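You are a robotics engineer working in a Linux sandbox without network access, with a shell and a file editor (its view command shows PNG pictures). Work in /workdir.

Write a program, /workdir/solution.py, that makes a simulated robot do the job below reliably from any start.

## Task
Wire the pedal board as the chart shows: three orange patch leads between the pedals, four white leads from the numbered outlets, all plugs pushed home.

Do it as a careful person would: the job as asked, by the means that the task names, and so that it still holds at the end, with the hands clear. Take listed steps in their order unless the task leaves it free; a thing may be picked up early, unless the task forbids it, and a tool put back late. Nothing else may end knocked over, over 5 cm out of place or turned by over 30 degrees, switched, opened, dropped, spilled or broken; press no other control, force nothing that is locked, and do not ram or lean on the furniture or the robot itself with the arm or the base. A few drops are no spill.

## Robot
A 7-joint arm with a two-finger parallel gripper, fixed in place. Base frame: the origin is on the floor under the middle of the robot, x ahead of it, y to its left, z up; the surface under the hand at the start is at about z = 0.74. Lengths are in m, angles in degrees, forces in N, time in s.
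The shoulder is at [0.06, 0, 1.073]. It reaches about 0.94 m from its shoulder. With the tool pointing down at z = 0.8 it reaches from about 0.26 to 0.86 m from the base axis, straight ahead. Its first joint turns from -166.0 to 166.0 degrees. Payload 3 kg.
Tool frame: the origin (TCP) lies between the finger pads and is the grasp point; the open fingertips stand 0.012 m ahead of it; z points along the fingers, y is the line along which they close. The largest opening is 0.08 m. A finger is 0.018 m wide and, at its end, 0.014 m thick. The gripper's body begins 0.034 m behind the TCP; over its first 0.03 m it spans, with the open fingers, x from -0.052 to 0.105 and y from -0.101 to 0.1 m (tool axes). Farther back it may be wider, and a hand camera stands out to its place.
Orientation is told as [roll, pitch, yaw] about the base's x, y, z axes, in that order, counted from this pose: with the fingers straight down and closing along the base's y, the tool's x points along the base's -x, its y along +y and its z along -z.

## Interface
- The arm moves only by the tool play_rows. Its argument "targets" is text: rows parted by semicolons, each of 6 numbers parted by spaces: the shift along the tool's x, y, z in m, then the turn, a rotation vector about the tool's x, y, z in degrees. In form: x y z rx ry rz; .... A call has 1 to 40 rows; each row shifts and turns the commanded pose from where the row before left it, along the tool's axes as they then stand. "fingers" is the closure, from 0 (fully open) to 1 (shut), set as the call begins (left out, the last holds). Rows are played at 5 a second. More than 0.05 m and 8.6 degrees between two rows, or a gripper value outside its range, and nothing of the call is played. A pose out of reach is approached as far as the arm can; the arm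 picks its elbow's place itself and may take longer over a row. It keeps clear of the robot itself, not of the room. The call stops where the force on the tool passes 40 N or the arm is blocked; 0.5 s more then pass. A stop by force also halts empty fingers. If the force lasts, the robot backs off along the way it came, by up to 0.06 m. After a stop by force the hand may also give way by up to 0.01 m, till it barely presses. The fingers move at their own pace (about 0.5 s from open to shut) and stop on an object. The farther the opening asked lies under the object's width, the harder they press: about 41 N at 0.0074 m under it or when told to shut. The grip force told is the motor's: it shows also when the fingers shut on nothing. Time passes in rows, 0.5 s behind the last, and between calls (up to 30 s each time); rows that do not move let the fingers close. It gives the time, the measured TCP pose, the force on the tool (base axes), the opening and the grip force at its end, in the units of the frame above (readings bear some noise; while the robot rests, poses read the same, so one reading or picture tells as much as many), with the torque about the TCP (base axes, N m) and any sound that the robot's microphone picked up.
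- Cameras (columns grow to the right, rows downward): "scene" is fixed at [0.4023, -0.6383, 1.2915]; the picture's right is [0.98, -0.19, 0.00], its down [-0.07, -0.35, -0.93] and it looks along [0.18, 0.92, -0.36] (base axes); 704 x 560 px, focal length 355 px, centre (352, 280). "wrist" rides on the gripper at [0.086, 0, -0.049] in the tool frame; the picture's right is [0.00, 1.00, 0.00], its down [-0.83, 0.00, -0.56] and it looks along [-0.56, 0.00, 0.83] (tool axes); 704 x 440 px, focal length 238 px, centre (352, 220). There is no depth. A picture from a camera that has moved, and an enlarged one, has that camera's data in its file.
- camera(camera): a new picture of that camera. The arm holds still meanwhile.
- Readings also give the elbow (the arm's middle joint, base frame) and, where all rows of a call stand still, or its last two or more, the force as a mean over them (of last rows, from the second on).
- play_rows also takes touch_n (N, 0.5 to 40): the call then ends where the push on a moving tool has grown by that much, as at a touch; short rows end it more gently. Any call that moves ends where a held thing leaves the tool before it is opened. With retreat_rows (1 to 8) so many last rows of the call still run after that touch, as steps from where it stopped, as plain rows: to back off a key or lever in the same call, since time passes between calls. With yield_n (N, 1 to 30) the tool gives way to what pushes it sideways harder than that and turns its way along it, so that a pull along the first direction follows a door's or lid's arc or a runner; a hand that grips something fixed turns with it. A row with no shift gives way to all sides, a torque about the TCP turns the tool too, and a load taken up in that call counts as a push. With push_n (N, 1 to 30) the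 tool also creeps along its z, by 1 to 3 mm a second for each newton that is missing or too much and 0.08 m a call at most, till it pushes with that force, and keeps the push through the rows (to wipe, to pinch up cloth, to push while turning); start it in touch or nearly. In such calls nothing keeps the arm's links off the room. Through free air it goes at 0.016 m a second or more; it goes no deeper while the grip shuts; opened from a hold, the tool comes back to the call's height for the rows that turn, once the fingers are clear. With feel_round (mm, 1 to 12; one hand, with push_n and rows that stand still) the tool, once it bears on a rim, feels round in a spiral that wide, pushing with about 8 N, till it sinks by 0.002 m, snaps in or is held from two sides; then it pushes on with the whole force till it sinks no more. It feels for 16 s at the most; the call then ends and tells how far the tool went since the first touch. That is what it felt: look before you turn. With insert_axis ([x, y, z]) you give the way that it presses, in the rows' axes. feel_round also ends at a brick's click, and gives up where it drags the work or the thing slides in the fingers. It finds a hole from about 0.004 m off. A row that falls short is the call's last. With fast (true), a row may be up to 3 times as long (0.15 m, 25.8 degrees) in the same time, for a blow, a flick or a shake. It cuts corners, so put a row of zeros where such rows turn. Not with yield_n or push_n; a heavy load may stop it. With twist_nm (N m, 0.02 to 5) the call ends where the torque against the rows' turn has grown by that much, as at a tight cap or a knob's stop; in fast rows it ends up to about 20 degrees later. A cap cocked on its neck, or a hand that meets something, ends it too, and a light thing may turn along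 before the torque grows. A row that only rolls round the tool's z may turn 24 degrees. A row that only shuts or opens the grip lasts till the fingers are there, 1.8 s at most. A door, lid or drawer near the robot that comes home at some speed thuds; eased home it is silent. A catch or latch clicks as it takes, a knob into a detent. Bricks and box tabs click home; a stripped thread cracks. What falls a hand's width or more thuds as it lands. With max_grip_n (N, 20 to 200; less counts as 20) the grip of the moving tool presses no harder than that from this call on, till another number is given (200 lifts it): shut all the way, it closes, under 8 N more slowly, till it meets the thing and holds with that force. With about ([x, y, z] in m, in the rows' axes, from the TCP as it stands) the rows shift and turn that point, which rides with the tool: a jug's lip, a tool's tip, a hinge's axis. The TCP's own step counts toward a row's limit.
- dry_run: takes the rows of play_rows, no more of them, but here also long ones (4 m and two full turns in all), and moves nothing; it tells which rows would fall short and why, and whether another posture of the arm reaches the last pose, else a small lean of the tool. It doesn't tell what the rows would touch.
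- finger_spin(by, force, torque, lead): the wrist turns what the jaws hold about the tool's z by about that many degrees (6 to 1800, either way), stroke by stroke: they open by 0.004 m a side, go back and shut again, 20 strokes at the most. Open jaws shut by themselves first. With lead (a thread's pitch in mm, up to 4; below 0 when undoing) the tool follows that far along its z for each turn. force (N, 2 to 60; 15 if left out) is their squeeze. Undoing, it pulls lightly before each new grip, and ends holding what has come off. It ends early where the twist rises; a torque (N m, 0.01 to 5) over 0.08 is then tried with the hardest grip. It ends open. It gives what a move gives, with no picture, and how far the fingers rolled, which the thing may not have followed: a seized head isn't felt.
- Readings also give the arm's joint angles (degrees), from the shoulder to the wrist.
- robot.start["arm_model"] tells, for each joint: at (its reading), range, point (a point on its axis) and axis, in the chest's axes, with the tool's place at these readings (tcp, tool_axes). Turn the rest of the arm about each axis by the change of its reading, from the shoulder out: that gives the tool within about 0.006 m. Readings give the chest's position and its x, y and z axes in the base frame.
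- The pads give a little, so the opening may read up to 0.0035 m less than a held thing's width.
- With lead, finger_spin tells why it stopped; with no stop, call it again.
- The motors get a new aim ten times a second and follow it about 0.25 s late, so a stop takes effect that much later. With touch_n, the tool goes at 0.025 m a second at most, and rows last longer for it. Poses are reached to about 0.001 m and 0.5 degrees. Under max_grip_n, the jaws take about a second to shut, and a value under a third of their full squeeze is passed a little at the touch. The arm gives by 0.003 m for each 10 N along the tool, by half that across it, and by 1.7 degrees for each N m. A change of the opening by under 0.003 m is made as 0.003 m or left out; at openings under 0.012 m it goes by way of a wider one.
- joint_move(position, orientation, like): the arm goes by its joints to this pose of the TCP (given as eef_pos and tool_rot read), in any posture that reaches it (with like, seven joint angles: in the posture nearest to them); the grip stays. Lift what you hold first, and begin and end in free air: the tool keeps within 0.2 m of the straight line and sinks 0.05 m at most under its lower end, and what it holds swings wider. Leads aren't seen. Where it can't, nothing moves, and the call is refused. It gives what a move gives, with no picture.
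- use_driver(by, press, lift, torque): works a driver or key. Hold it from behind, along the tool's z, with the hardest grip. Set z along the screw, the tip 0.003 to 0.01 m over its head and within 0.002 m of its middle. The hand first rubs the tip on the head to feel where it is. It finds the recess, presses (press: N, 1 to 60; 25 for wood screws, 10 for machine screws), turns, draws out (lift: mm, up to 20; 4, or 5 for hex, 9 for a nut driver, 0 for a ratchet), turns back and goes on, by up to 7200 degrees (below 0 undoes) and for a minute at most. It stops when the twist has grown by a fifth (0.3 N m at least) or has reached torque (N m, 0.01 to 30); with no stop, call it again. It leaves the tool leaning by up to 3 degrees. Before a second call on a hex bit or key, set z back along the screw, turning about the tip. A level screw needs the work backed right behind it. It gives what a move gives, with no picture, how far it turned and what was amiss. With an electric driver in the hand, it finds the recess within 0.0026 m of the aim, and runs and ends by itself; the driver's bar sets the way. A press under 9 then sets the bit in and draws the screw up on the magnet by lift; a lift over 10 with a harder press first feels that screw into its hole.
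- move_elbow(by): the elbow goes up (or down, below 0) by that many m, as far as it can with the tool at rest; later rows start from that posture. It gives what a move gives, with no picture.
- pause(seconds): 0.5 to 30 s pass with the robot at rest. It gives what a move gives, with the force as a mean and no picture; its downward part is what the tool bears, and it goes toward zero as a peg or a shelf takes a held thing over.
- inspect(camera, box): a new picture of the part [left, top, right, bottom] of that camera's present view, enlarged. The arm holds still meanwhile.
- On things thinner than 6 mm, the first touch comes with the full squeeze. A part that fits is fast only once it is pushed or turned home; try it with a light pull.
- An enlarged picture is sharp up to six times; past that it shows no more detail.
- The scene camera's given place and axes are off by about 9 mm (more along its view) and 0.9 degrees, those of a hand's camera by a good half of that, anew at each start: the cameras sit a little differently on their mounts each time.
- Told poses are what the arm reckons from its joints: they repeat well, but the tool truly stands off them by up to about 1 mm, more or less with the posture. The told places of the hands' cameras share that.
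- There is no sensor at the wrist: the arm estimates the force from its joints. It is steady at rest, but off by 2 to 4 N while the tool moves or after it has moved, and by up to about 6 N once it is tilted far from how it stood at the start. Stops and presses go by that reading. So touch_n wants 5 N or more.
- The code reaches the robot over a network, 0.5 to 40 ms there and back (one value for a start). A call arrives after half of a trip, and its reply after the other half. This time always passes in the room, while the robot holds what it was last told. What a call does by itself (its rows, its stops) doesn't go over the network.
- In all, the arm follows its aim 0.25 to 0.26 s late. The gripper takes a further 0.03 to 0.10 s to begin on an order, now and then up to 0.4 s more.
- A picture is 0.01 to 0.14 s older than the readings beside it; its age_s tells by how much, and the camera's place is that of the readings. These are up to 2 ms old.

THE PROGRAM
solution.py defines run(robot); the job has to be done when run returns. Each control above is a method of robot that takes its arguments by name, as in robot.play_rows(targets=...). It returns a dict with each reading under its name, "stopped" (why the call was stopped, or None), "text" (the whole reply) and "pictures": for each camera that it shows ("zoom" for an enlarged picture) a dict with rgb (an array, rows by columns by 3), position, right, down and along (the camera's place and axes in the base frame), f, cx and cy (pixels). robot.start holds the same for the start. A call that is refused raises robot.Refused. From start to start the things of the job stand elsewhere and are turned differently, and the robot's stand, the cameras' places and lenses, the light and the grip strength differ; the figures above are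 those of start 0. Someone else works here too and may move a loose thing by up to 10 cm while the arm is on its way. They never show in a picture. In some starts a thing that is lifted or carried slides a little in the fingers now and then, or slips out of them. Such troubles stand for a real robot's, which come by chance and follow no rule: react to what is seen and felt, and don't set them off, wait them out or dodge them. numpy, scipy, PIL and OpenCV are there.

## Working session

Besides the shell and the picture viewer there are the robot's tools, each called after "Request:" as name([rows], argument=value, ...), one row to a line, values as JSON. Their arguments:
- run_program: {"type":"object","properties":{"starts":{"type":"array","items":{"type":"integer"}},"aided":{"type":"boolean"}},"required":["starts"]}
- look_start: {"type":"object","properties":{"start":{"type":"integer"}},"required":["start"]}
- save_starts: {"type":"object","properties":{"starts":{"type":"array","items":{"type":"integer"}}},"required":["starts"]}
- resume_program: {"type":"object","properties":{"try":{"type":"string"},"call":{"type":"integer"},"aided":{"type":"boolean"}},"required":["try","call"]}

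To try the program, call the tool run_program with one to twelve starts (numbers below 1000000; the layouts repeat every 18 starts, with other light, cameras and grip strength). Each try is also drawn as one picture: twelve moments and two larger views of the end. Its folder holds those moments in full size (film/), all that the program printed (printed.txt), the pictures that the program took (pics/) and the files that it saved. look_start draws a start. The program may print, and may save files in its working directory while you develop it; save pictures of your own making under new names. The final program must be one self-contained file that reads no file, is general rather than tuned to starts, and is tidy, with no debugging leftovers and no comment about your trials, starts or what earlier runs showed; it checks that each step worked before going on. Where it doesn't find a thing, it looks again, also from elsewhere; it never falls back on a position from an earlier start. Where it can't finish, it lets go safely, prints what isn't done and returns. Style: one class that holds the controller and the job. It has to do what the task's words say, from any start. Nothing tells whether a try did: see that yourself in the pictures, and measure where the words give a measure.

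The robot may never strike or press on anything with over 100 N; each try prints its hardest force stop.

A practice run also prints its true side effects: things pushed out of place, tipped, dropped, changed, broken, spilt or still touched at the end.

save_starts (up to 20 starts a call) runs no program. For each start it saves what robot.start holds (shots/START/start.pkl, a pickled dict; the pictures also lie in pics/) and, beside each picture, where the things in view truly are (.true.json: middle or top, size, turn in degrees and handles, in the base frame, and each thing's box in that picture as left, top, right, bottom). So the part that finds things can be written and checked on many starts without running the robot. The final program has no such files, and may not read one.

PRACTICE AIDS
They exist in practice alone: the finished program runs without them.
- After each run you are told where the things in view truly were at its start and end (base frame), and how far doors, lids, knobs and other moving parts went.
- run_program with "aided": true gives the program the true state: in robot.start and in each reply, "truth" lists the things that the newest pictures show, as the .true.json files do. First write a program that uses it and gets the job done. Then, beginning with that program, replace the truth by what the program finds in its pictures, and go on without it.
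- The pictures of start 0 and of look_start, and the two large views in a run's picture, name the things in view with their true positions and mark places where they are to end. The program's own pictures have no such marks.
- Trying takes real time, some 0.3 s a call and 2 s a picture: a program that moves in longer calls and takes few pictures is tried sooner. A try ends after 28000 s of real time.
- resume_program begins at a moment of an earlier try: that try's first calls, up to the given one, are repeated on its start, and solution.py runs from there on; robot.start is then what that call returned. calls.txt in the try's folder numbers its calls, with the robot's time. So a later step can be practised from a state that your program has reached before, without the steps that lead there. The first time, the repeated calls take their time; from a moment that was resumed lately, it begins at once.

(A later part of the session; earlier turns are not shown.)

```bash
cd /workdir; cat src/40_leads.py src/50_grasp.py
```

```text
    # ------------------------------------------------------------------ finding the leads

    @staticmethod
    def map_bench(views, middle, size, cell):
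        """Lays views of one pose on the bench and tells for each cell how orange, pale and covered it is."""
        corner = np.array([middle[0] - size[0] / 2, middle[1] + size[1] / 2, MAP_Z])
        cells = (int(size[0] / cell), int(size[1] / cell))
        image = seen = None
        for view in views:
            layer = rectify(view, view.rgb.astype(np.float32) + 8, corner, cell * ALONG, -cell * INTO, cells)
            inside = cv2.erode((layer.min(2) >= 8).astype(np.uint8), np.ones((3, 3))) > 0
            if image is None:
                image, seen = layer, inside
            elif (inside & seen).any():
                image[inside] = layer[inside] * np.median(image[inside & seen] / layer[inside & seen], 0)
                seen |= inside
        seen &= (corner[1] - cell * np.arange(cells[1]) < -0.012)[:, None]
        red, green, blue = cv2.split(np.log(cv2.GaussianBlur(np.maximum(image, 8), (0, 0), 0.7)))
        local, plain, bare = [], seen, seen
        for layer, within in ((red - blue, 0.09), (green - blue, 0.07), (np.minimum(red, blue), 0.9)):
            layer = np.where(seen, layer - np.median(layer[seen]), 0).astype(np.float32)
            steps = np.clip(128.5 + 100 * layer, 0, 255).astype(np.uint8)
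            level = (cv2.medianBlur(steps, int(0.025 / cell) * 2 + 1) - np.float32(128)) / 100
            local.append(layer - level)
            plain, bare = plain & (np.abs(level) < within), bare & (np.abs(layer) < within)
        _, parts = cv2.connectedComponents(plain.astype(np.uint8))
        bare = bare & (parts == np.bincount(parts[plain], minlength=1).argmax()) & (np.abs(local[2]) < 0.15)
        bare = cv2.morphologyEx(bare.astype(np.uint8), cv2.MORPH_OPEN, np.ones((int(0.012 / cell),) * 2))
        top = np.zeros(seen.shape, np.uint8)
        if bare.any():
            cv2.fillConvexPoly(top, cv2.convexHull(cv2.findNonZero(bare)), 1)
        orange, pale = ramp(local[0], 0.45, 0.8), ramp(local[2], 0.1, 0.34)
        covered = np.maximum(ramp(local[0], 0.06, 0.15), pale)
        return Record(corner=corner, cell=cell, eye=views[0].at, image=image, seen=seen.astype(np.float32), top=top > 0,
                      orange=orange, pale=pale, covered=covered, metal=(covered * (1 - orange) + pale) / 2)

    @staticmethod
    def on_map(bench, layer, points):
        return sample(layer, (points[..., :2] - bench.corner[:2]) * [1, -1] / bench.cell)

    @staticmethod
    def seen_at(bench, point):
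        """Where a raised point shows on a map."""
        return bench.eye + (point - bench.eye) * (bench.eye[2] - MAP_Z) / (bench.eye[2] - point[2])

    def plug_match(self, bench, kind, poses):
        """How much the map looks like a plug at each pose (x, y, heading), 0 to 1."""
        along = direction(poses[:, 2])[:, None, :2]
        across = along[..., ::-1] * [1, -1]

        def share(layer, lengthwise, sideways):
            spots = grid(lengthwise, sideways) / 1000
            return self.on_map(bench, layer, poses[:, None, :2] + spots[:, :1] * along + spots[:, 1:] * across).mean(1)

        if kind == "patch":
            parts = ((3, share(bench.metal, np.linspace(-14, 14, 6), [-5, -2, 2, 5])),
                     (3, share(bench.orange, [-28, -24, -21, -18], [-1.5, 1.5])),
                     (1.5, share(np.maximum(bench.covered, 0.3), [20, 26, 32, 38, 43], [-1.2, 1.2])),
                     (1, 1 - share(bench.pale, [19, 23], [-5.5, 5.5])),
                     (1, 1 - share(bench.orange, [-13, -10], [-2, 2])),
                     (1, 1 - share(bench.covered, np.linspace(-14, 14, 4), [-9.5, 9.5]) * 0.8))
        else:
            parts = ((6, share(bench.pale, np.linspace(-11, 11, 5), [-4.2, -1.5, 1.5, 4.2])),
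                     (3, share(bench.pale, [-31, -27, -23, -19, -16], [-0.6, 0.6])),
                     (2.5, 1 - share(bench.pale, [16.5, 19, 26], [-3, 0, 3])),
                     (1, 1 - share(bench.pale, [-27, -23], [-5.5, 5.5])),
                     (1, 1 - share(bench.pale, np.linspace(-11, 11, 4), [-8.5, 8.5]) * 0.8))
        return np.exp(sum(weight * np.log(0.05 + 0.95 * part) for weight, part in parts) / 5)

    def find_plugs(self, bench):
        """The plugs that lie on a map, best first."""
        stride = int(0.002 / bench.cell)
        blobs = bench.top & (cv2.GaussianBlur(bench.covered, (0, 0), 0.003 / bench.cell) > 0.75) & (
            cv2.GaussianBlur(bench.pale, (0, 0), 0.006 / bench.cell) > 0.25)
        spots = np.argwhere(blobs[::stride, ::stride])[:, ::-1] * [1, -1] * stride * bench.cell + bench.corner[:2]
        if not len(spots):
            return []
        found = []
        nudges = grid(*[np.linspace(-0.002, 0.002, 9)] * 2, np.linspace(-6, 6, 9))
        for kind in PLUGS:
            headings = np.arange(-180, 180, 10)
            match = np.array([self.plug_match(bench, kind, np.column_stack([spots, np.full(len(spots), heading)]))
                              for heading in headings])
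            poses, match = np.column_stack([spots, headings[match.argmax(0)]]), match.max(0)
            while match.max() > 0.15:
                near = poses[match.argmax()] + nudges
                fine = self.plug_match(bench, kind, near)
                x, y, heading = near[fine > 0.97 * fine.max()].mean(0)
                found.append(Record(kind=kind, at=np.array([x, y, PLUGS[kind].radius]), heading=wrap(heading), pitch=0.0,
                                    match=fine.max(), socket=None))
                match[np.linalg.norm(spots - poses[match.argmax(), :2], axis=1) < 0.009] = 0
        plugs = []
        for plug in sorted(found, key=lambda plug: -plug.match):
            if plug.match > 0.3 and not any(self.overlap(plug, other) for other in plugs):
                plugs.append(plug)
        return plugs

    @staticmethod
    def overlap(one, other):
        lines = [plug.at[:2] + np.linspace(-0.012, 0.012, 7)[:, None] * direction(plug.heading)[:2] for plug in (one, other)]
        return np.linalg.norm(lines[0][:, None] - lines[1], axis=2).min() < 0.006

    def cord_end(self, bench, plug):
        """Where a plug's cord begins on a map, and the heading in which it leaves."""
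        point = self.seen_at(bench, plug.at - PLUGS[plug.kind].boot * direction(plug.heading))
        return np.array([point[0], point[1], plug.heading + 180])

    def trace_cord(self, bench, kind, begin, ends):
        """The cost of following a cord of the known length from one end to each of the others."""
        own = bench.orange if kind == "patch" else bench.pale
        support = cv2.GaussianBlur(own, (0, 0), 0.0008 / bench.cell) + 0.25 * bench.covered * (1 - own) + 0.2 * (1 - bench.seen)
        toll = -np.log(np.clip(support, 0.03, 0.8) / 0.8).astype(np.float32)
        step, turns = 0.005, np.array([-45, -30, -19, -11, -5, 0, 5, 11, 19, 30, 45])
        states = begin + grid([-0.002, 0, 0.002], [-0.002, 0, 0.002], [-10, 0, 10])
        costs, result = np.zeros(len(states)), np.full(len(ends), np.inf)
        for length in np.arange(step, CORD_LENGTH + 0.04, step):
            headings = (states[:, 2:] + turns).ravel()
            stride = step * direction(headings)[:, :2]
            places = np.repeat(states[:, :2], len(turns), 0) + stride
            costs = (costs[:, None] + (turns / 20) ** 2).ravel() + 0.5 * (
                self.on_map(bench, toll, places) + self.on_map(bench, toll, places - stride / 2))
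            states = np.column_stack([places, headings])
            order = np.argsort(costs)
            keys = np.round(states[order] / [0.002, 0.002, 12]).astype(np.int64) % [1000, 1000, 30] @ [30000, 30, 1]
            order = order[np.sort(np.unique(keys, return_index=True)[1])[:250]]
            states, costs = states[order], costs[order]
            miss = np.square((states[:, None, :2] - ends[:, :2]) / 0.005).sum(2)
            miss += np.square(wrap(states[:, 2:] + 180 - ends[:, 2]) / 30)
            result = np.minimum(result, (costs[:, None] + miss).min(0) + ((length - CORD_LENGTH) / 0.015) ** 2)
        return result

    def pair_plugs(self, bench, kind, plugs):
        """Pairs loose plugs, and those of half-made wires, by their cords and by how they were paired before."""
        wires = [wire for wire in self.wires if SOCKET_KINDS[wire[0]] == kind and not self.home.issuperset(wire)]
        ends = [self.seated(index) for wire in wires for index in wire if index in self.home]
        fixed = len(ends)
        ends += [plug for plug in plugs if plug.kind == kind][:2 * len(wires) - fixed + 3]
        if not wires or len(ends) < 2:
            return []
        cords = np.array([self.cord_end(bench, plug) for plug in ends])
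        traces = np.array([self.trace_cord(bench, kind, cord, cords) for cord in cords])
        traces = np.minimum(traces, traces.T)
        before = np.array([next((number for number, lead in enumerate(self.leads) for end in lead.ends
                                 if end.kind == kind and np.linalg.norm(end.at - plug.at) < 0.012), np.nan) for plug in ends])
        doubts = np.array([-12 * np.log(min(plug.match / 0.8, 1)) for plug in ends])
        costs = np.minimum(traces, 50) + doubts + doubts[:, None]
        costs += np.nan_to_num(12 * (before != before[:, None]) - 6 + 0 * (before + before[:, None]))
        costs[:fixed, :fixed] = np.inf

        @functools.cache
        def cheapest(left, count):
            if count == 0 or len(left) < 2:
                return 62 * count, ()
            first, rest = left[0], left[1:]
            options = [cheapest(rest, count)] if first >= fixed else [(62 + cheapest(rest, count - 1)[0], cheapest(rest, count - 1)[1])]
            for second in rest:
                cost, pairs = cheapest(tuple(other for other in rest if other != second), count - 1)
                options.append((cost + costs[first, second], pairs + ((first, second),)))
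            return min(options)

        return [Record(kind=kind, ends=sorted([ends[a], ends[b]], key=lambda plug: plug.at[0]), trace=traces[a, b])
                for a, b in cheapest(tuple(range(len(ends))), len(wires))[1]]

    @staticmethod
    def seated(index):
        """The plug as it sits when it is home in a socket."""
        kind = SOCKET_KINDS[index]
        return Record(kind=kind, at=SOCKETS[index] - PLUGS[kind].half * INTO, heading=0.0, pitch=0.0, match=1.0, socket=index)

    def look_over(self, x=0.0, y=-0.17):
        """Maps the bench from above that place and brings the list of leads up to date."""
        axes = attitude(0, -22)
        self.move((np.array([x, y, 0.4]) - axes @ CAMERA_AT, axes), rest=1)
        views = [self.shoot()] + [self.shoot_at(np.array([side, -0.16, 0]), 2.1) for side in (-0.19, 0.19)]
        self.bench = self.map_bench(views, (0, -0.2), (0.84, 0.44), 0.001)
        plugs = self.find_plugs(self.bench)
        self.leads = [lead for kind in PLUGS for lead in self.pair_plugs(self.bench, kind, plugs)]

    # ------------------------------------------------------------------ taking a plug

    def stretch(self, position, axes):
        """How far the wrist is from the shoulder."""
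        wrist = position - 0.2104 * axes[:, 2] - self.to_board(self.shoulder, axes)[0]
        lengthwise = wrist @ axes[:, 2]
        return np.hypot(lengthwise, np.linalg.norm(wrist - lengthwise * axes[:, 2]) - 0.088)

    def headroom(self, position, axes, opening):
        """The least height of the hand above the board, the plugs in it and, for all but the fingers, the leads."""
        half = opening / 2
        fingers = grid([-0.01, 0, 0.01], [-half - 0.015, -half, half, half + 0.015], [FINGER_AHEAD, 0])
        body = np.vstack([grid([-0.012, 0.012], [-half - 0.026, half + 0.026], [-0.018]),
                          grid([-0.02, -0.01, 0, 0.01, 0.02], np.linspace(-0.1, 0.1, 41), [-0.036]),
                          grid([-0.026, 0.026], np.linspace(-0.102, 0.102, 5), [-0.06]),
                          grid([-0.053], [-0.035, 0, 0.035], [-0.044]), grid([0.097], [-0.02, 0.02], [-0.047]),
                          grid([0.114], [-0.02, 0.02], [-0.07])])
        x, y, z = (position + np.vstack([fingers, body]) @ axes.T).T
        ground = np.r_[np.full(len(fingers), -1.0), np.full(len(body), 0.012)]
        for front, height in ((-0.01, 0.023), (-0.002, PEDAL_TOP + 0.001), (0.04, 0.09)):
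            ground[(y > front) & (np.abs(x) < BOARD_HALF + 0.005)] = height
        for index in self.home:
            shape = PLUGS[SOCKET_KINDS[index]]
            near = (np.abs(x - SOCKET_X[index]) < shape.radius + 0.001) & (y > -2 * shape.half - 0.003)
            ground[near] = np.maximum(ground[near], SOCKET_Z + shape.radius + 0.001)
        return (z - ground).min()

    def socket_attitude(self, index, lean):
        """The tool's axes for pushing a plug into a socket, rolled as far as reach calls for."""
        side = np.sign(self.to_board(self.shoulder, np.eye(3))[0][0] - SOCKET_X[index])
        for roll in range(9):
            axes = attitude(0, lean, side * roll)
            if self.stretch(SOCKETS[index] - 0.015 * INTO, axes) < MAX_STRETCH:
                break
        return axes

    @staticmethod
    def grasp_pose(plug, lean, along):
        """The pose in which the fingertips stand on the bench, or as far under the plug, round that place of it."""
        slant = np.radians(lean)
        radius = PLUGS[plug.kind].radius
        rise = FINGER_AHEAD * np.cos(slant) + FINGER_HALF_WIDTH * abs(np.sin(slant)) + 0.0003
        position = plug.at + direction(plug.heading) * (along - (rise - radius) * np.tan(slant))
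        position[2] = rise + max(0, plug.at[2] + along * np.sin(np.radians(plug.pitch)) - radius - 0.0015)
        return position, attitude(plug.heading, lean)

    def clutter(self, bench, plug):
        """Returns a function: the area (mm^2) of other things under fingers that stand round a place of the plug."""
        shape = PLUGS[plug.kind]
        along, sideways = np.meshgrid(np.arange(-80, 100) / 1000, np.arange(-35, 36) / 1000, indexing="ij")
        forward = direction(plug.heading)
        spots = self.seen_at(bench, plug.at) + along[..., None] * forward + sideways[..., None] * np.cross(forward, UP)
        radius = np.select([along < -shape.half - 0.002, along < shape.half + 0.002, along < shape.tip + 0.003],
                           [0.004, shape.radius, shape.pin], -1)
        sight = bench.eye - plug.at
        radius = radius * np.hypot(1, sight @ np.cross(forward, UP) / sight[2]) + 0.001 + 1.5 * bench.cell
        others = (np.abs(sideways) > radius) & (self.on_map(bench, cv2.erode(bench.covered, None), spots) > 0.6)
        return lambda place, opening: others[(np.abs(along - place) < FINGER_HALF_WIDTH + 0.0015)
                                             & (np.abs(sideways) < opening / 2 + FINGER_THICK + 0.001)].sum()

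    def plan_grasp(self, bench, plug, index):
        """The cheapest way to take a plug for a socket.  Where cords are in the way, the fingers land beside
        them and push them off on their way along the plug."""
        shape = PLUGS[plug.kind]
        clutter = self.clutter(bench, plug)
        wide = 2 * shape.radius + 0.008
        landings = [(abs(along + 0.002) * 150 + (wide - opening) * 200, along, along, opening)
                    for along in (-0.002, 0.001, -0.005, -0.008) for opening in (wide, wide - 0.003)]
        for place in np.arange(-0.06, shape.tip + 0.03, 0.003):
            opening = wide - 0.002 if abs(place) < shape.half + 0.012 else 0.013 if place < shape.tip + 0.012 else 0.002
            landings.append((2.5 + abs(place) * 60, -0.002, place, opening))
        landings = sorted((cost + min(clutter(place, opening) / 6, 10 + cost), *rest, place, opening)
                          for cost, *rest, place, opening in landings)
        best = None
        for lean in (0, 3, 6, 9, 12, 15, 18, 21, 24, -6, -12):
            short = max(self.stretch(SOCKETS[index] - 0.015 * INTO, self.socket_attitude(index, lean)),
                        self.stretch(*self.grasp_pose(plug, lean, 0))) - MAX_STRETCH
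            for cost, along, place, opening in landings:
                cost += (lean / 15) ** 2 + max(short, 0) * 400
                if best is not None and cost >= best.cost:
                    break
                grasp, landing = self.grasp_pose(plug, lean, along), self.grasp_pose(plug, lean, place)
                if min(self.headroom(*grasp, wide), self.headroom(*landing, wide)) > 0:
                    best = Record(cost=cost, lean=lean, grasp=grasp, landing=landing, opening=opening, wide=wide)
        return best

    def look_close(self, plug):
        """Finds a plug again from straight above; returns it with the view and its map, or None if it has gone."""
        axes = attitude(0, -15)
        self.move((plug.at * [1, 1, 0] + 0.2 * UP - axes @ CAMERA_AT, axes), rest=1)
        view = self.shoot_at(plug.at, 2.2)
        bench = self.map_bench([view], plug.at, (0.24, 0.2), 0.0005)
        near = [other for other in self.find_plugs(bench) if other.kind == plug.kind
                and np.linalg.norm(other.at - plug.at) < 0.015 and abs(wrap(other.heading - plug.heading)) < 30]
        return (near[0], view, bench) if near else None

    def holding(self, kind):
        return -0.0036 < self.reading["finger_gap"] - 2 * PLUGS[kind].radius < 0.0005

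    def let_go(self, opening=0.02):
        """Opens the fingers a little and rises clear of the board."""
        self.set_opening(max(opening, self.reading["finger_gap"] + 0.005))
        position, axes = self.aimed()
        self.move((np.r_[position[:2], max(position[2] + 0.02, 0.1)], axes), rest=1)

    def take(self, plug, index):
        """Grasps a plug that lies on the bench; returns how it is held, or None."""
        found = self.look_close(plug)
        if found is None:
            return None
        plug, view, bench = found
        plan = self.plan_grasp(bench, plug, index)
        if plan is None:
            return None
        self.move((plan.grasp[0] + 0.065 * UP, plan.grasp[1]), rest=1, opening=plan.opening)
        exact = self.fit_lying([view, self.shoot_at(plug.at, 2.5)], plug)
        if exact.match < 0.3:
            return None
        plug = exact
        plan = self.plan_grasp(bench, plug, index) or plan
        position, axes = plan.landing
        self.move((position + 0.06 * UP, axes), (position + 0.012 * UP, axes), opening=plan.opening)
        self.move(plan.landing, touch_n=10)
        if np.linalg.norm(plan.grasp[0] - position) > 0.001:
            self.set_opening(plan.wide)
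            self.move(plan.grasp, touch_n=15)
        position, axes = self.pose()
        self.set_opening(0)
        if not self.holding(plug.kind):
            self.let_go()
            return None
        return Record(kind=plug.kind, at=(plug.at - position) @ axes * [1, 0, 1], lean=plan.lean - plug.pitch)
```

```bash
cd /workdir; cat src/60_plug.py src/70_job.py devjob.py off.py overs.py solution.py build.sh
```

```text
    # ------------------------------------------------------------------ plugging in

    def carry(self, held, *poses, step=0.03):
        """Moves with a plug in the hand and tells whether it is still there."""
        return self.move(*poses, step=step, rest=1) and self.holding(held.kind)

    def shoot_held(self, held):
        position, axes = self.pose()
        return self.shoot_at(position + axes @ held.at, 3.2)

    def lift(self, held):
        """Draws a grasped plug out from under what may lie across its pin, and up."""
        position, axes = self.aimed()
        forward = direction(heading_of(-axes[:, 0]))
        back = position - 0.012 * forward + 0.012 * UP
        back[1] = min(back[1], -0.02 - PLUGS[held.kind].tip * forward[1])
        return [(back, axes), (np.r_[back[:2], max(CARRY_Z, back[2])], axes)]

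    def line_up(self, held, index, way):
        """Brings a plug before a socket and measures both; returns how it is held and the socket's place."""
        shape = PLUGS[held.kind]
        level = self.socket_attitude(index, held.lean)
        far = np.array([SOCKET_X[index], -0.092 - shape.half, CARRY_Z]), attitude(0, min(held.lean, 4))
        if not self.carry(held, *way, far, step=self.pace):
            return None
        view = self.shoot_held(held)
        pixel = self.spot_socket(view, index, 0.003)
        socket = SOCKETS[index] if pixel is None else cast(view, pixel, SOCKETS[index], INTO)
        views = [self.from_tool(view)]
        near = socket - (shape.tip + 0.022) * INTO - level @ held.at
        if not self.carry(held, (np.r_[near[:2], CARRY_Z - 0.008] - 0.012 * INTO, level), (near, level), step=self.pace):
            return None
        views.append(self.from_tool(self.shoot_held(held)))
        return self.fit_held(views, held), socket

    def depth(self, held):
        """How far the held plug's tip is past the sockets' face."""
        position, axes = self.pose()
        return (position + axes @ held.at)[1] + PLUGS[held.kind].tip

    def push_in(self, held, index, socket):
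        """Feeds a plug into its socket and pushes until it snaps; returns 'home', 'stuck' or 'missed'."""
        shape = PLUGS[held.kind]
        pin = shape.tip - shape.half
        axes = self.socket_attitude(index, held.lean)
        mouth = socket - shape.tip * INTO - axes @ held.at
        self.move((mouth - 0.012 * INTO, axes), (mouth - 0.004 * INTO, axes), step=0.01)
        mouth = mouth - 0.7 * (self.pose()[0] - self.aimed()[0]) * [1, 0, 1]
        self.move((mouth + (0.004 + 0.3 * pin) * INTO, axes), touch_n=12)
        if self.depth(held) < 0.002:
            return "missed"
        for over in np.arange(0.003, 0.0181, 0.003):
            self.move((mouth + (pin + over) * INTO, axes), touch_n=38)
            snapped = "snap" in self.reading["text"]
            if snapped or not self.holding(held.kind) or self.force()[1] < -37:
                break
        self.move((mouth + min(self.depth(held), pin) * INTO, axes))
        return "home" if snapped else "stuck"

    def plug_in(self, plug, index):
        """Takes a plug and pushes it home in a socket; tells whether that worked."""
        held = self.take(plug, index)
        if held is None:
            return False
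        way, outcome = self.lift(held), "missed"
        for nudge in ((0, 0), (0, 0), (0, 1.5), (0, -1.5), (1.5, 0), (-1.5, 0)):
            lined = self.line_up(held, index, way)
            if lined is None:
                break
            held, socket = lined
            outcome = self.push_in(held, index, socket + np.array([nudge[0], 0, nudge[1]]) / 1000)
            if outcome != "missed":
                break
            way = [(self.aimed()[0] - 0.025 * INTO, self.aimed()[1])]
        self.let_go(2 * PLUGS[held.kind].radius + 0.006)
        if outcome == "home":
            self.home.add(index)
            vars(plug).update(vars(self.seated(index)))
        return outcome == "home"

    # ------------------------------------------------------------------ the job

    def next_step(self):
        """The plug to take next and its socket, or None."""
        options = []
        for kind in PLUGS:
            leads = [lead for lead in self.leads if lead.kind == kind]
            for lead in leads:
                for fixed, loose in (lead.ends, lead.ends[::-1]):
                    if fixed.socket is not None:
                        index = next(sum(wire) - fixed.socket for wire in self.wires if fixed.socket in wire)
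                        plan = self.plan_grasp(self.bench, loose, index)
                        if plan is not None:
                            options.append((plan.cost - 20 + self.failures[index] * 4, loose, index))
            leads = [lead for lead in leads if all(end.socket is None for end in lead.ends)]
            wires = [wire for wire in self.wires if SOCKET_KINDS[wire[0]] == kind and self.home.isdisjoint(wire)]
            leads.sort(key=lambda lead: lead.ends[0].at[0] + lead.ends[1].at[0])
            wires.sort(key=lambda wire: SOCKET_X[list(wire)].sum())
            for lead, wire in zip(leads, wires):
                plans = [self.plan_grasp(self.bench, end, index) for end, index in zip(lead.ends, wire)]
                costs = [25 if plan is None else plan.cost for plan in plans]
                for end, index, plan, cost in zip(lead.ends, wire, plans, costs):
                    if plan is not None:
                        options.append((cost + 0.5 * sum(costs) + 40 * np.ptp(SOCKET_X[list(wire)]) + self.failures[index] * 4
                                        + 10 * abs(end.at[0] - SOCKET_X[index]), end, index))
        return min(options, key=lambda option: option[0])[1:] if options else None

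    def work(self):
        self.survey_board()
        self.wires = [(1, 7), (2, 3), (4, 6), (5, 10), (9, 11), (12, 13), (8, 14)]
        self.failures = np.zeros(16)
        idle = 0
        while len(self.home) < 14 and self.failures.sum() < 8 and idle < 3:
            self.look_over(*((0, -0.17), (0.12, -0.2), (-0.12, -0.2))[idle])
            step = self.next_step()
            idle = idle + 1 if step is None else 0
            if step is not None and not self.plug_in(*step):
                self.failures[step[1]] += 1
        self.look_over()
import sys,time,pickle,json,os,inspect; sys.path.insert(0,'/workdir')
from core import *
import core
np.set_printoptions(precision=2,suppress=True,linewidth=200)
SKIP=('time','eef_pos','tool_rot','contact_force','moment','finger_gap','grip_force','joint angles','elbow','chest position','chest axes','mean force',"joints allow a turn about the tool's z of",'stops so far')
def fp(p): return '%s(%.0f,%.0f,%.1f|%.0f%s m%.2f)'%(p.kind[:2],*(p.at*1e3),p.heading,',%.0f'%p.pitch if p.pitch else '',p.match) if getattr(p,'socket',None) is None else 'S%d'%p.socket
def fh(h): return 'held(%.1f,%.1f,%.1f lean %.1f m%.2f)'%(*(h.at*1e3),h.lean,getattr(h,'match',0))
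def caller(skip):
    f=sys._getframe(2)
    while f.f_code.co_name in skip: f=f.f_back
    return f.f_code.co_name
class Spy:
    def __init__(s,robot): s.r=robot; s.start=robot.start; s.truth=None; s.Refused=robot.Refused
    def __getattr__(s,n):
        def call(**k):
            r=getattr(s.r,n)(**k)
            if n in('camera','inspect'): s.truth=r.get('truth')
            return r
        return call
class Dev(PedalBoardJob):
    KEEP=('home','leads','wires','dheld','dplug','dindex','failures')
    def __init__(s,robot):
        super().__init__(Spy(robot)); s.t0=time.time(); s.f=open('log.txt','w'); s.nshot=0
    def say(s,*a):
        print(*a,file=s.f,flush=True)
    def play(s,rows,goal,opening=None,**o):
        t=time.time(); ok=super().play(rows,goal,opening=opening,**o); r=s.reading
        p,R=s.pose()
        extra=[l[:60] for l in r['text'].split('\n') if l.split(':')[0] not in SKIP]
        s.say('    [%s] t%.0f n%d'%(caller(('move','set_opening','play','carry')),r['time'],len(rows)),'at',(p*1e3).round(1),'err',((p-goal[0])*1e3).round(1),'%.1f'%np.degrees(Rotation.from_matrix(R@goal[1].T).magnitude()),'F',s.force().round(0),'gap %.1f'%(r['finger_gap']*1e3),'q4 %.0f'%r['joint angles'][3],*([o] if o else []),*extra,'r%.0f'%(time.time()-t))
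        return ok
    def shoot(s,box=None):
        v=super().shoot(box); who=caller(('shoot_at','shoot_held','<listcomp>'))
        rec=dict(picture=v.picture,who=who,board=s.board.copy(),mount=s.mount.copy(),truth=s.robot.truth or [],reading={k:x for k,x in s.reading.items() if k not in('pictures','truth')},
                 state=pickle.dumps({k:x for k,x in s.__dict__.items() if k in s.KEEP}))
        pickle.dump(rec,open('s%03d.pkl'%s.nshot,'wb')); s.say('    shot',s.nshot,who); s.nshot+=1
        return v
    def survey_board(s):
        r=super().survey_board(); s.say('SURVEY',r,s.board*[1e3,1e3,1e3,1],s.mount[:3]*1e3,np.degrees(s.mount[3:])); return r
    def look_over(s,*a):
        n=s.nshot; super().look_over(*a); s.say('OVER s%d'%n,' '.join('%s-%s:%.0f'%(fp(l.ends[0]),fp(l.ends[1]),l.trace) for l in s.leads))
    def plug_in(s,plug,index):
        s.dplug=plug; s.dindex=index; d=fp(plug); s.say('STEP',d,'->',index,SOCKET_NAMES[index],'s%d'%s.nshot)
        r=super().plug_in(plug,index); s.say('RESULT',index,r,'t %.0f real %.0f'%(s.reading['time'],time.time()-s.t0)); return r
    def look_close(s,plug):
        r=super().look_close(plug); s.say('  close',r and fp(r[0])); return r
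    def fit_lying(s,*a,**k):
        r=super().fit_lying(*a,**k); s.say('  lying',fp(r)); return r
    def plan_grasp(s,b,p,i):
        r=super().plan_grasp(b,p,i)
        if caller(())=='take': s.say('  plan',r and 'cost %.1f lean %d slide %.0f open %.0f'%(r.cost,r.lean,(r.grasp[0]-r.landing[0])@direction(p.heading)*1e3,r.opening*1e3))
        return r
    def take(s,*a):
        r=super().take(*a); s.dheld=r; s.say('  take',r and fh(r),'gap %.1f'%(s.reading['finger_gap']*1e3)); return r
    def line_up(s,held,index,way):
        r=super().line_up(held,index,way)
        s.say('  lined',r and (fh(r[0]),((r[1]-SOCKETS[index])*1e3).round(1).tolist()))
        if r: s.dheld=r[0]
        return r
    def push_in(s,held,index,socket):
        r=super().push_in(held,index,socket); p,R=s.pose(); s.say('  push',r,'tip',((p+R@held.at+PLUGS[held.kind].tip*INTO-socket)*1e3).round(1)); return r
    def let_go(s,*a):
        super().let_go(*a)
        if caller(())=='plug_in': s.shoot_at(SOCKETS[s.dindex]-0.015*INTO,3.2)
import sys; sys.path.insert(0,'/workdir')
from devjob import *
from mont import mont
from PIL import Image
import glob,os
_start=pickle.load(open('/workdir/shots/0/start.pkl','rb'))
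class Off(PedalBoardJob):
    def say(s,*a): print(*a)
def load(run,i,cls=Off):
    f=glob.glob(f'/workdir/runs/*{run}/s{i:03d}.pkl'); f.sort()
    rec=pickle.load(open(f[-1],'rb'))
    j=cls(Record(start=_start)); j.board=rec['board']; j.mount=rec['mount']; j.reading=rec['reading']; j.aim=j.measured_in_base()
    j.__dict__.update(pickle.loads(rec['state']))
    j.who=rec['who']
    return j,j.view_of(rec['picture'])
def ortho(v,z=0.004,cell=0.001,box=(-.38,.38,-.38,0.0),im=None):
    return rectify(v,v.rgb if im is None else im,np.array([box[0],box[3],z]),cell*ALONG,-cell*INTO,(int((box[1]-box[0])/cell),int((box[3]-box[2])/cell)))
def draw_plug(j,v,im,kind,at,axis,held=False,col=(0,255,0),scale=1):
    pts,_,_=j.outline(kind,held); s=unit(np.cross(axis,v.at-at)); F=np.stack([axis,np.cross(s,axis),s])
    for p in project(v,at+pts@F): cv2.circle(im,(int(round(((p[0]+.5)*scale-.5)*16)),int(round(((p[1]+.5)*scale-.5)*16))),20,col,-1,cv2.LINE_AA,4)
def held_pose(j,h):
    p,R=j.pose(); a=np.radians(h.lean); return p+R@h.at,R@np.array([-np.cos(a),np.radians(getattr(h,'skew',0)),np.sin(a)])
def axis_of(pl):
    a=np.radians(pl.pitch); return direction(np.float64(pl.heading))*np.cos(a)+UP*np.sin(a)
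def crop(im,c,w,h):
    return cv2.getRectSubPix(im,(w,h),(float(c[0]),float(c[1])))
def show(b,plugs=(),scale=1,txt=True):
    im=np.clip((b.image-8)*120/np.median(b.image[...,2]),0,255).astype(np.uint8)
    if scale!=1: im=cv2.resize(im,None,fx=scale,fy=scale)
    px=lambda p: tuple(int(round(t)) for t in (p[:2]-b.corner[:2])*[1,-1]/b.cell*scale)
    for k,p in enumerate(plugs):
        g=PLUGS[p.kind]; d=direction(np.float64(p.heading)); c=(255,0,255) if p.kind=='patch' else (0,200,0)
        cv2.line(im,px(p.at),px(p.at+g.tip*d),c,1); cv2.circle(im,px(p.at),2,c,-1)
        if txt: cv2.putText(im,'%s'%(getattr(p,'label',None) or '%.2f'%p.match),px(p.at+[0.006,0,0]),0,0.4,(255,255,0),1)
    return im
def truth_plugs(j,run,i):
    f=sorted(glob.glob(f'/workdir/runs/*{run}/s{i:03d}.pkl'))[-1]; rec=pickle.load(open(f,'rb'))
    return [(t['name'].split()[0],j.to_board(np.array(t['centre']),np.eye(3))[0],wrap(t['yaw']-180-j.board[3]),t.get('tilt')) for t in rec.get('truth',[]) if 'plug' in t['name']]
import sys,re; sys.path.insert(0,'/workdir')
from off import *
def overs(run):
    d=sorted(glob.glob(f'/workdir/runs/*{run}'))[-1]; L=open(d+'/log.txt').read()
    return [int(x) for x in re.findall(r'OVER s(\d+)',L)]
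def bench_of(run,n):
    V=[load(run,i)[1] for i in (n,n+1,n+2)]; j=load(run,n)[0]
    return j,j.map_bench(V,(0,-0.2),(0.84,0.44),0.001)
if __name__=='__main__':
    ims=[]; sc=float(sys.argv[1]); cols=int(sys.argv[2])
    for a in sys.argv[3:]:
        run,ks=a.split(':'); O=overs(run)
        for k in (range(len(O)) if ks=='all' else eval('['+ks+']')):
            j,v=load(run,O[k]); im=ortho(v,z=0.005,box=(-.38,.38,-.35,0.04))
            im=np.clip(im*(125/np.median(im[60:300,100:660])),0,255).astype(np.uint8)
            im=cv2.resize(im,None,fx=sc,fy=sc,interpolation=cv2.INTER_AREA); cv2.putText(im,'%s #%d s%d'%(run[9:],k,O[k]),(4,im.shape[0]-6),0,0.45,(255,255,0),1); ims.append(im)
    mont(ims,'/workdir/tmp/a.png',cols)
import sys; sys.path.insert(0,'/workdir')
from devjob import *
START=int(os.getcwd().split('start')[-1])
def run(robot):
    j=Dev(robot); j.pace=(0.04,0.01)[(START//18)%2]; j.work()
#!/bin/bash
cd /workdir; cat src/[0-9]*.py > core.py; python3 -c "import core"
```

View /workdir/start0/pics/000_scene.png

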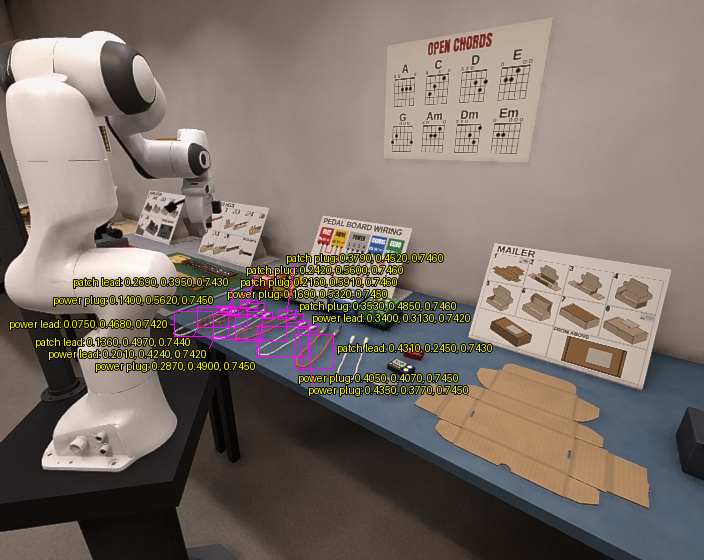

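```bash
cd /workdir; python3 overs.py 0.62 3 009_start26:all; grep -v '^    ' runs/009_start26/log.txt | grep -v OVER | cut -c1-140 | head -130
```

```text
SURVEY True [374.78 514.55 740.62 312.72] [-5.32  3.23 14.43] [-0.1  -0.1  -0.19]
STEP pa(224,-74,6.5|6 m0.81) -> 13 ECHO IN s8
  close pa(224,-77,6.5|8 m0.83)
  plan cost 0.0 lean 0 slide 0 open 21
  lying pa(223,-76,5.8|8,1 m0.51)
  plan cost 0.0 lean 0 slide 0 open 21
  take held(-2.2,-0.0,6.8 lean -0.8 m0.00) gap 11.8
  lined ('held(-2.4,-1.3,7.3 lean 0.1 m0.64)', [0.0, 0.0, 0.0])
  push home tip [ 0.5 28.9 -0.3]
RESULT 13 True t 41 real 193
STEP pa(156,-46,6.5|8 m0.68) -> 12 CHORUS OUT s16
  close pa(156,-49,6.5|10 m0.73)
  plan cost 0.6 lean 12 slide 0 open 21
  lying pa(155,-48,5.1|10,0 m0.55)
  plan cost 0.6 lean 12 slide 0 open 21
  take held(-1.8,0.0,9.2 lean 11.6 m0.00) gap 11.2
  lined ('held(-2.3,-1.3,9.4 lean 11.4 m0.63)', [-0.1, 0.0, 0.4])
  push home tip [ 0.4 29.8 -1.1]
RESULT 12 True t 70 real 328
STEP pa(-130,-166,6.5|-13 m0.88) -> 3 DRIVE IN s24
  close pa(-131,-165,6.5|-13 m0.88)
  plan cost 0.0 lean 0 slide 0 open 21
  lying pa(-130,-164,4.7|-13,2 m0.52)
  plan cost 0.0 lean 0 slide 0 open 21
  take held(-1.4,0.0,7.3 lean -1.5 m0.00) gap 11.3
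  lined ('held(-0.3,-1.4,6.4 lean -0.5 m0.71)', [0.0, 0.0, 0.0])
  push home tip [ 0.9 33.2 -0.7]
RESULT 3 True t 102 real 419
STEP pa(-202,-45,6.5|-0 m0.80) -> 2 FUZZ OUT s32
  close pa(-201,-46,6.5|-1 m0.78)
  plan cost 0.4 lean 9 slide 0 open 21
  lying pa(-202,-45,4.8|-1,1 m0.52)
  plan cost 0.6 lean 12 slide 0 open 21
  take held(-2.0,-0.0,10.0 lean 10.7 m0.00) gap 11.3
  lined ('held(-1.8,-1.5,9.0 lean 11.6 m0.64)', [0.2, 0.0, 0.6])
  push home tip [ 0.6 32.1 -0.6]
RESULT 2 True t 131 real 567
STEP po(115,-65,5.5|-18 m0.93) -> 11 CHORUS 9V s40
  close po(115,-67,5.5|-18 m0.96)
  plan cost 0.0 lean 0 slide 0 open 19
  lying po(114,-66,3.9|-17,1 m0.55)
  plan cost 0.0 lean 0 slide 0 open 19
  take held(-2.4,0.0,7.9 lean -1.2 m0.00) gap 9.7
  lined ('held(-2.3,-1.4,8.0 lean -0.5 m0.58)', [0.0, 0.0, -0.6])
  push home tip [ 0.6  9.7 -0.3]
RESULT 11 True t 158 real 698
STEP po(73,-52,5.5|-14 m0.95) -> 9 outlet 4 s48
  close po(74,-53,5.5|-13 m0.96)
  plan cost 0.4 lean 9 slide 0 open 19
  lying po(72,-53,3.7|-14,1 m0.49)
  plan cost 0.4 lean 9 slide 0 open 19
  take held(-1.8,0.0,10.5 lean 8.1 m0.00) gap 9.2
  lined ('held(-2.8,-1.4,10.6 lean 8.3 m0.50)', [-0.0, 0.0, -0.1])
  push home tip [ 0.8 10.1 -0. ]
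RESULT 9 True t 185 real 837
STEP po(303,-81,5.5|-3 m0.85) -> 14 ECHO 9V s56
  close po(302,-84,5.5|0 m0.95)
  plan cost 0.0 lean 0 slide 0 open 19
  lying po(302,-84,4.6|-0,-0 m0.50)
  plan cost 0.0 lean 0 slide 0 open 19
  take held(-2.8,0.0,8.6 lean 0.0 m0.00) gap 9.7
  lined ('held(-3.1,-1.3,8.3 lean -0.0 m0.53)', [-0.3, 0.0, -0.8])
  push home tip [0.9 8.5 0.4]
RESULT 14 True t 214 real 969
STEP po(-33,-55,5.5|18 m0.99) -> 7 outlet 2 s64
  close po(-32,-56,5.5|18 m0.99)
  plan cost 0.2 lean 6 slide 0 open 19
  lying po(-33,-56,4.7|17,0 m0.52)
  plan cost 0.2 lean 6 slide 0 open 19
  take held(-3.3,0.0,8.4 lean 5.5 m0.00) gap 9.7
  lined ('held(-3.9,-1.3,9.0 lean 5.4 m0.41)', [-0.1, 0.0, 0.1])
  push home tip [ 0.6 11.6 -0.6]
RESULT 7 True t 246 real 1120
STEP po(-87,-43,5.5|8 m1.00) -> 1 FUZZ 9V s72
  close po(-86,-43,5.5|7 m1.00)
  plan cost 0.6 lean 12 slide 0 open 19
  lying po(-87,-43,4.3|7,1 m0.50)
  plan cost 0.6 lean 12 slide 0 open 19
  take held(-2.3,0.0,10.0 lean 11.3 m0.00) gap 9.7
  lined ('held(-2.1,-1.1,9.7 lean 12.2 m0.43)', [0.3, 0.0, 0.6])
  push home tip [ 0.6 11.4 -0.6]
RESULT 1 True t 278 real 1279
STEP pa(48,-140,6.5|-5 m0.83) -> 10 CHORUS IN s80
  close pa(48,-141,6.5|-5 m0.86)
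  plan cost 0.0 lean 0 slide 0 open 21
  lying pa(47,-141,5.3|-5,1 m0.47)
  plan cost 0.0 lean 0 slide 0 open 21
  take held(-2.3,0.0,6.7 lean -1.2 m0.00) gap 11.8
  lined ('held(-2.2,-1.5,6.3 lean -0.5 m0.67)', [0.0, 0.0, 0.0])
  push home tip [ 1.  34.2 -1.9]
RESULT 10 True t 311 real 1501
STEP pa(-4,-128,6.5|52 m0.83) -> 5 DRIVE OUT s88
  close pa(-3,-128,6.5|52 m0.85)
  plan cost 0.0 lean 0 slide 0 open 21
  lying pa(-4,-128,6.6|51,-0 m0.52)
  plan cost 0.0 lean 0 slide 0 open 21
  take held(-4.1,0.0,5.2 lean 0.2 m0.00) gap 11.2
  lined ('held(-5.3,-1.6,6.9 lean -0.6 m0.62)', [0.0, 0.0, 0.0])
  push home tip [ 0.5 31.8 -0.7]
RESULT 5 True t 342 real 1753
STEP po(-20,-26,5.5|-10 m0.49) -> 6 outlet 1 s96
  close po(-17,-24,5.5|-2 m0.94)
  plan cost 1.0 lean 15 slide 0 open 19
  lying po(-18,-25,6.4|-6,2 m0.13)
  take None gap 19.3
RESULT 6 False t 352 real 1786
STEP po(-19,-26,5.5|-11 m0.50) -> 6 outlet 1 s101
  close po(-17,-24,5.5|-2 m0.92)
  plan cost 1.0 lean 15 slide 0 open 19
  lying po(-17,-25,5.0|-5,11 m0.14)
  take None gap 19.3
RESULT 6 False t 362 real 1820
STEP po(-33,-40,5.5|-21 m0.47) -> 6 outlet 1 s109
  close None
  take None gap 19.3
RESULT 6 False t 380 real 1878
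STEP po(-260,-150,5.5|11 m0.94) -> 4 DRIVE 9V s119
  close po(-260,-149,5.5|9 m0.96)
  plan cost 0.0 lean 0 slide 0 open 19
  lying po(-260,-149,4.4|9,0 m0.51)
  plan cost 0.0 lean 0 slide 0 open 19
  take held(-1.8,0.0,7.4 lean -0.2 m0.00) gap 9.7
  lined ('held(-2.3,-1.2,7.6 lean -0.1 m0.56)', [-0.0, 0.0, 0.4])
  push home tip [ 0.7 11.5 -1. ]
RESULT 4 True t 423 real 2127
STEP po(-260,-196,5.5|80 m0.95) -> 6 outlet 1 s130
  close po(-258,-193,5.5|81 m0.89)
  plan cost 0.0 lean 0 slide 0 open 19
  lying po(-258,-192,6.0|80,-0 m0.51)
  plan cost 0.0 lean 0 slide 0 open 19
```

View /workdir/tmp/a.png

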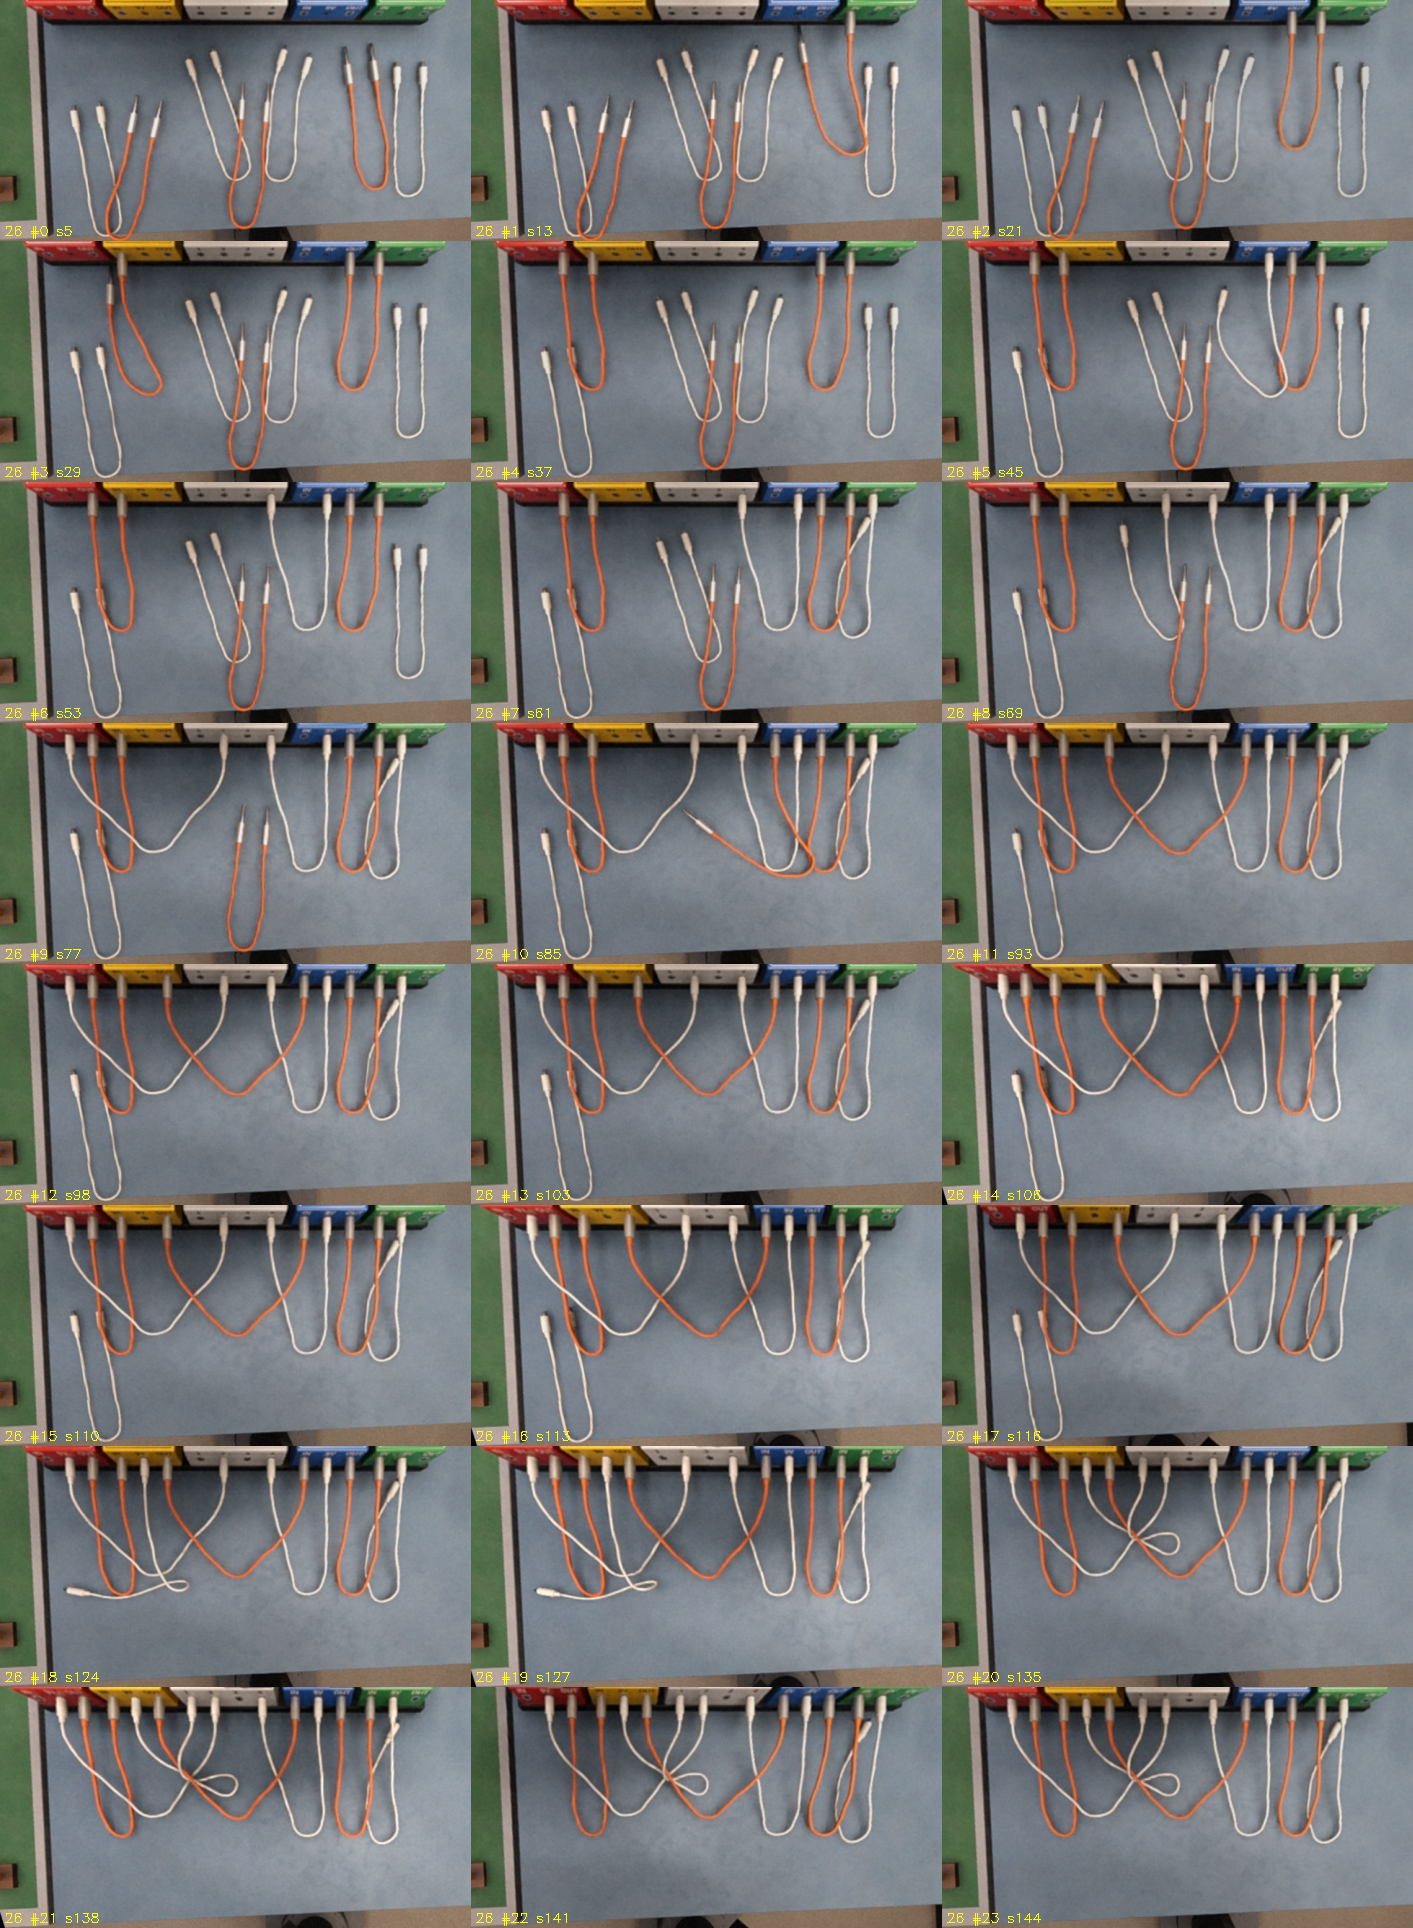

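```bash
cd /workdir; grep -v '^    ' runs/009_start6/log.txt | grep -v OVER | cut -c1-120 | grep -B6 False | head -60; echo; grep -v '^    ' runs/009_start8/log.txt | grep -v OVER | cut -c1-120 | grep -B6 False; grep OVER runs/009_start26/log.txt | tail -14 | cut -c1-220
```

```text
STEP pa(-165,-49,6.5|-5 m0.84) -> 3 DRIVE IN s16
  close pa(-164,-50,6.5|-6 m0.82)
  plan cost 3.8 lean 12 slide -11 open 19
  lying pa(-164,-49,5.9|-6,0 m0.64)
  plan cost 3.7 lean 12 slide -11 open 19
  take None gap 20.0
RESULT 3 False t 63 real 308
STEP pa(-159,-48,6.5|-8 m0.86) -> 3 DRIVE IN s21
  close pa(-160,-50,6.5|-8 m0.85)
  plan cost 3.7 lean 12 slide -11 open 19
  lying pa(-159,-48,5.1|-8,1 m0.62)
  plan cost 3.7 lean 12 slide -11 open 19
  take None gap 20.0
RESULT 3 False t 84 real 364
--
  plan cost 0.5 lean 0 slide 0 open 21
  lying pa(159,-142,6.0|30,1 m0.55)
  plan cost 0.6 lean 0 slide 0 open 21
  take held(-4.6,0.0,7.7 lean -0.7 m0.00) gap 11.6
  lined ('held(-5.2,0.4,7.7 lean -0.2 m0.68)', [0.0, 0.0, 0.0])
  push stuck tip [ 0.6 34.7  1. ]
RESULT 13 False t 239 real 1154
--
  lined ('held(0.7,0.5,6.9 lean -0.0 m0.65)', [0.0, 0.0, 0.0])
  push home tip [ 0.9 33.1 -0.4]
RESULT 12 True t 327 real 1966
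STEP pa(237,-38,6.5|-17 m0.34) -> 13 ECHO IN s98
  close None
  take None gap 19.2
RESULT 13 False t 338 real 2018
STEP pa(237,-38,6.5|-17 m0.34) -> 13 ECHO IN s102
  close None
  take None gap 19.2
RESULT 13 False t 351 real 2062
STEP pa(-88,-81,6.5|-148 m0.54) -> 13 ECHO IN s106
  close None
  take None gap 19.2
RESULT 13 False t 363 real 2098
STEP pa(-89,-80,6.5|-149 m0.51) -> 13 ECHO IN s110
  close pa(-84,-83,6.5|-153 m0.45)
  plan cost 4.0 lean -6 slide 0 open 21
  lying pa(-82,-83,5.8|-153,1 m0.05)
  take None gap 19.2
RESULT 13 False t 379 real 2157
STEP pa(228,-23,6.5|0 m0.47) -> 13 ECHO IN s115
  close pa(217,-28,6.5|1 m0.66)
  plan cost 8.2 lean 12 slide 0 open 18
  lying pa(217,-27,3.3|-3,1 m0.19)
  take None gap 19.2
RESULT 13 False t 396 real 2213

STEP pa(-196,-49,6.5|-6 m0.79) -> 2 FUZZ OUT s32
  close pa(-195,-50,6.5|-7 m0.82)
  plan cost 0.4 lean 9 slide 0 open 21
  lying pa(-195,-48,5.7|-6,1 m0.61)
  plan cost 0.4 lean 9 slide 0 open 21
  take None gap 19.9
RESULT 2 False t 113 real 418
OVER s85 pa(-4,-128,6.5|52 m0.83)-S10:6 po(-268,-24,5.5|14 m0.45)-po(-19,-24,5.5|-10 m0.51):5 S14-po(262,-23,5.5|-35 m0.72):21
OVER s93 po(-268,-24,5.5|12 m0.45)-po(-20,-26,5.5|-10 m0.49):6 S14-po(262,-24,5.5|-34 m0.77):20
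OVER s98 po(-268,-24,5.5|13 m0.47)-po(-19,-26,5.5|-11 m0.50):7 S14-po(262,-23,5.5|-34 m0.75):21
OVER s103 po(-268,-24,5.5|13 m0.46)-po(-20,-24,5.5|-9 m0.51):6 S14-po(262,-23,5.5|-36 m0.75):23
OVER s106 po(-280,-25,5.5|16 m0.50)-po(-33,-40,5.5|-21 m0.47):8 S14-po(254,-31,5.5|-29 m0.91):24
OVER s110 po(-268,-24,5.5|12 m0.45)-po(-19,-25,5.5|-10 m0.51):6 S14-po(262,-23,5.5|-35 m0.75):21
OVER s113 po(42,-18,5.5|8 m0.44)-po(133,-23,5.5|-0 m0.54):9 S14-po(255,-31,5.5|-29 m0.90):26
OVER s116 po(-260,-150,5.5|11 m0.94)-po(-229,-325,5.5|-165 m0.41):150 S14-po(256,-28,5.5|-29 m0.57):20
OVER s124 S14-po(262,-23,5.5|-36 m0.73):20 S4-po(-19,-24,5.5|-11 m0.49):20
OVER s127 S14-po(254,-31,5.5|-29 m0.89):27 po(-260,-196,5.5|80 m0.95)-S4:26
OVER s135 S14-po(262,-24,5.5|-34 m0.75):20
OVER s138 S14-po(254,-31,5.5|-29 m0.91):25
OVER s141 S14-po(256,-27,5.5|-28 m0.57):21
OVER s144 S14-po(262,-23,5.5|-36 m0.74):21
```

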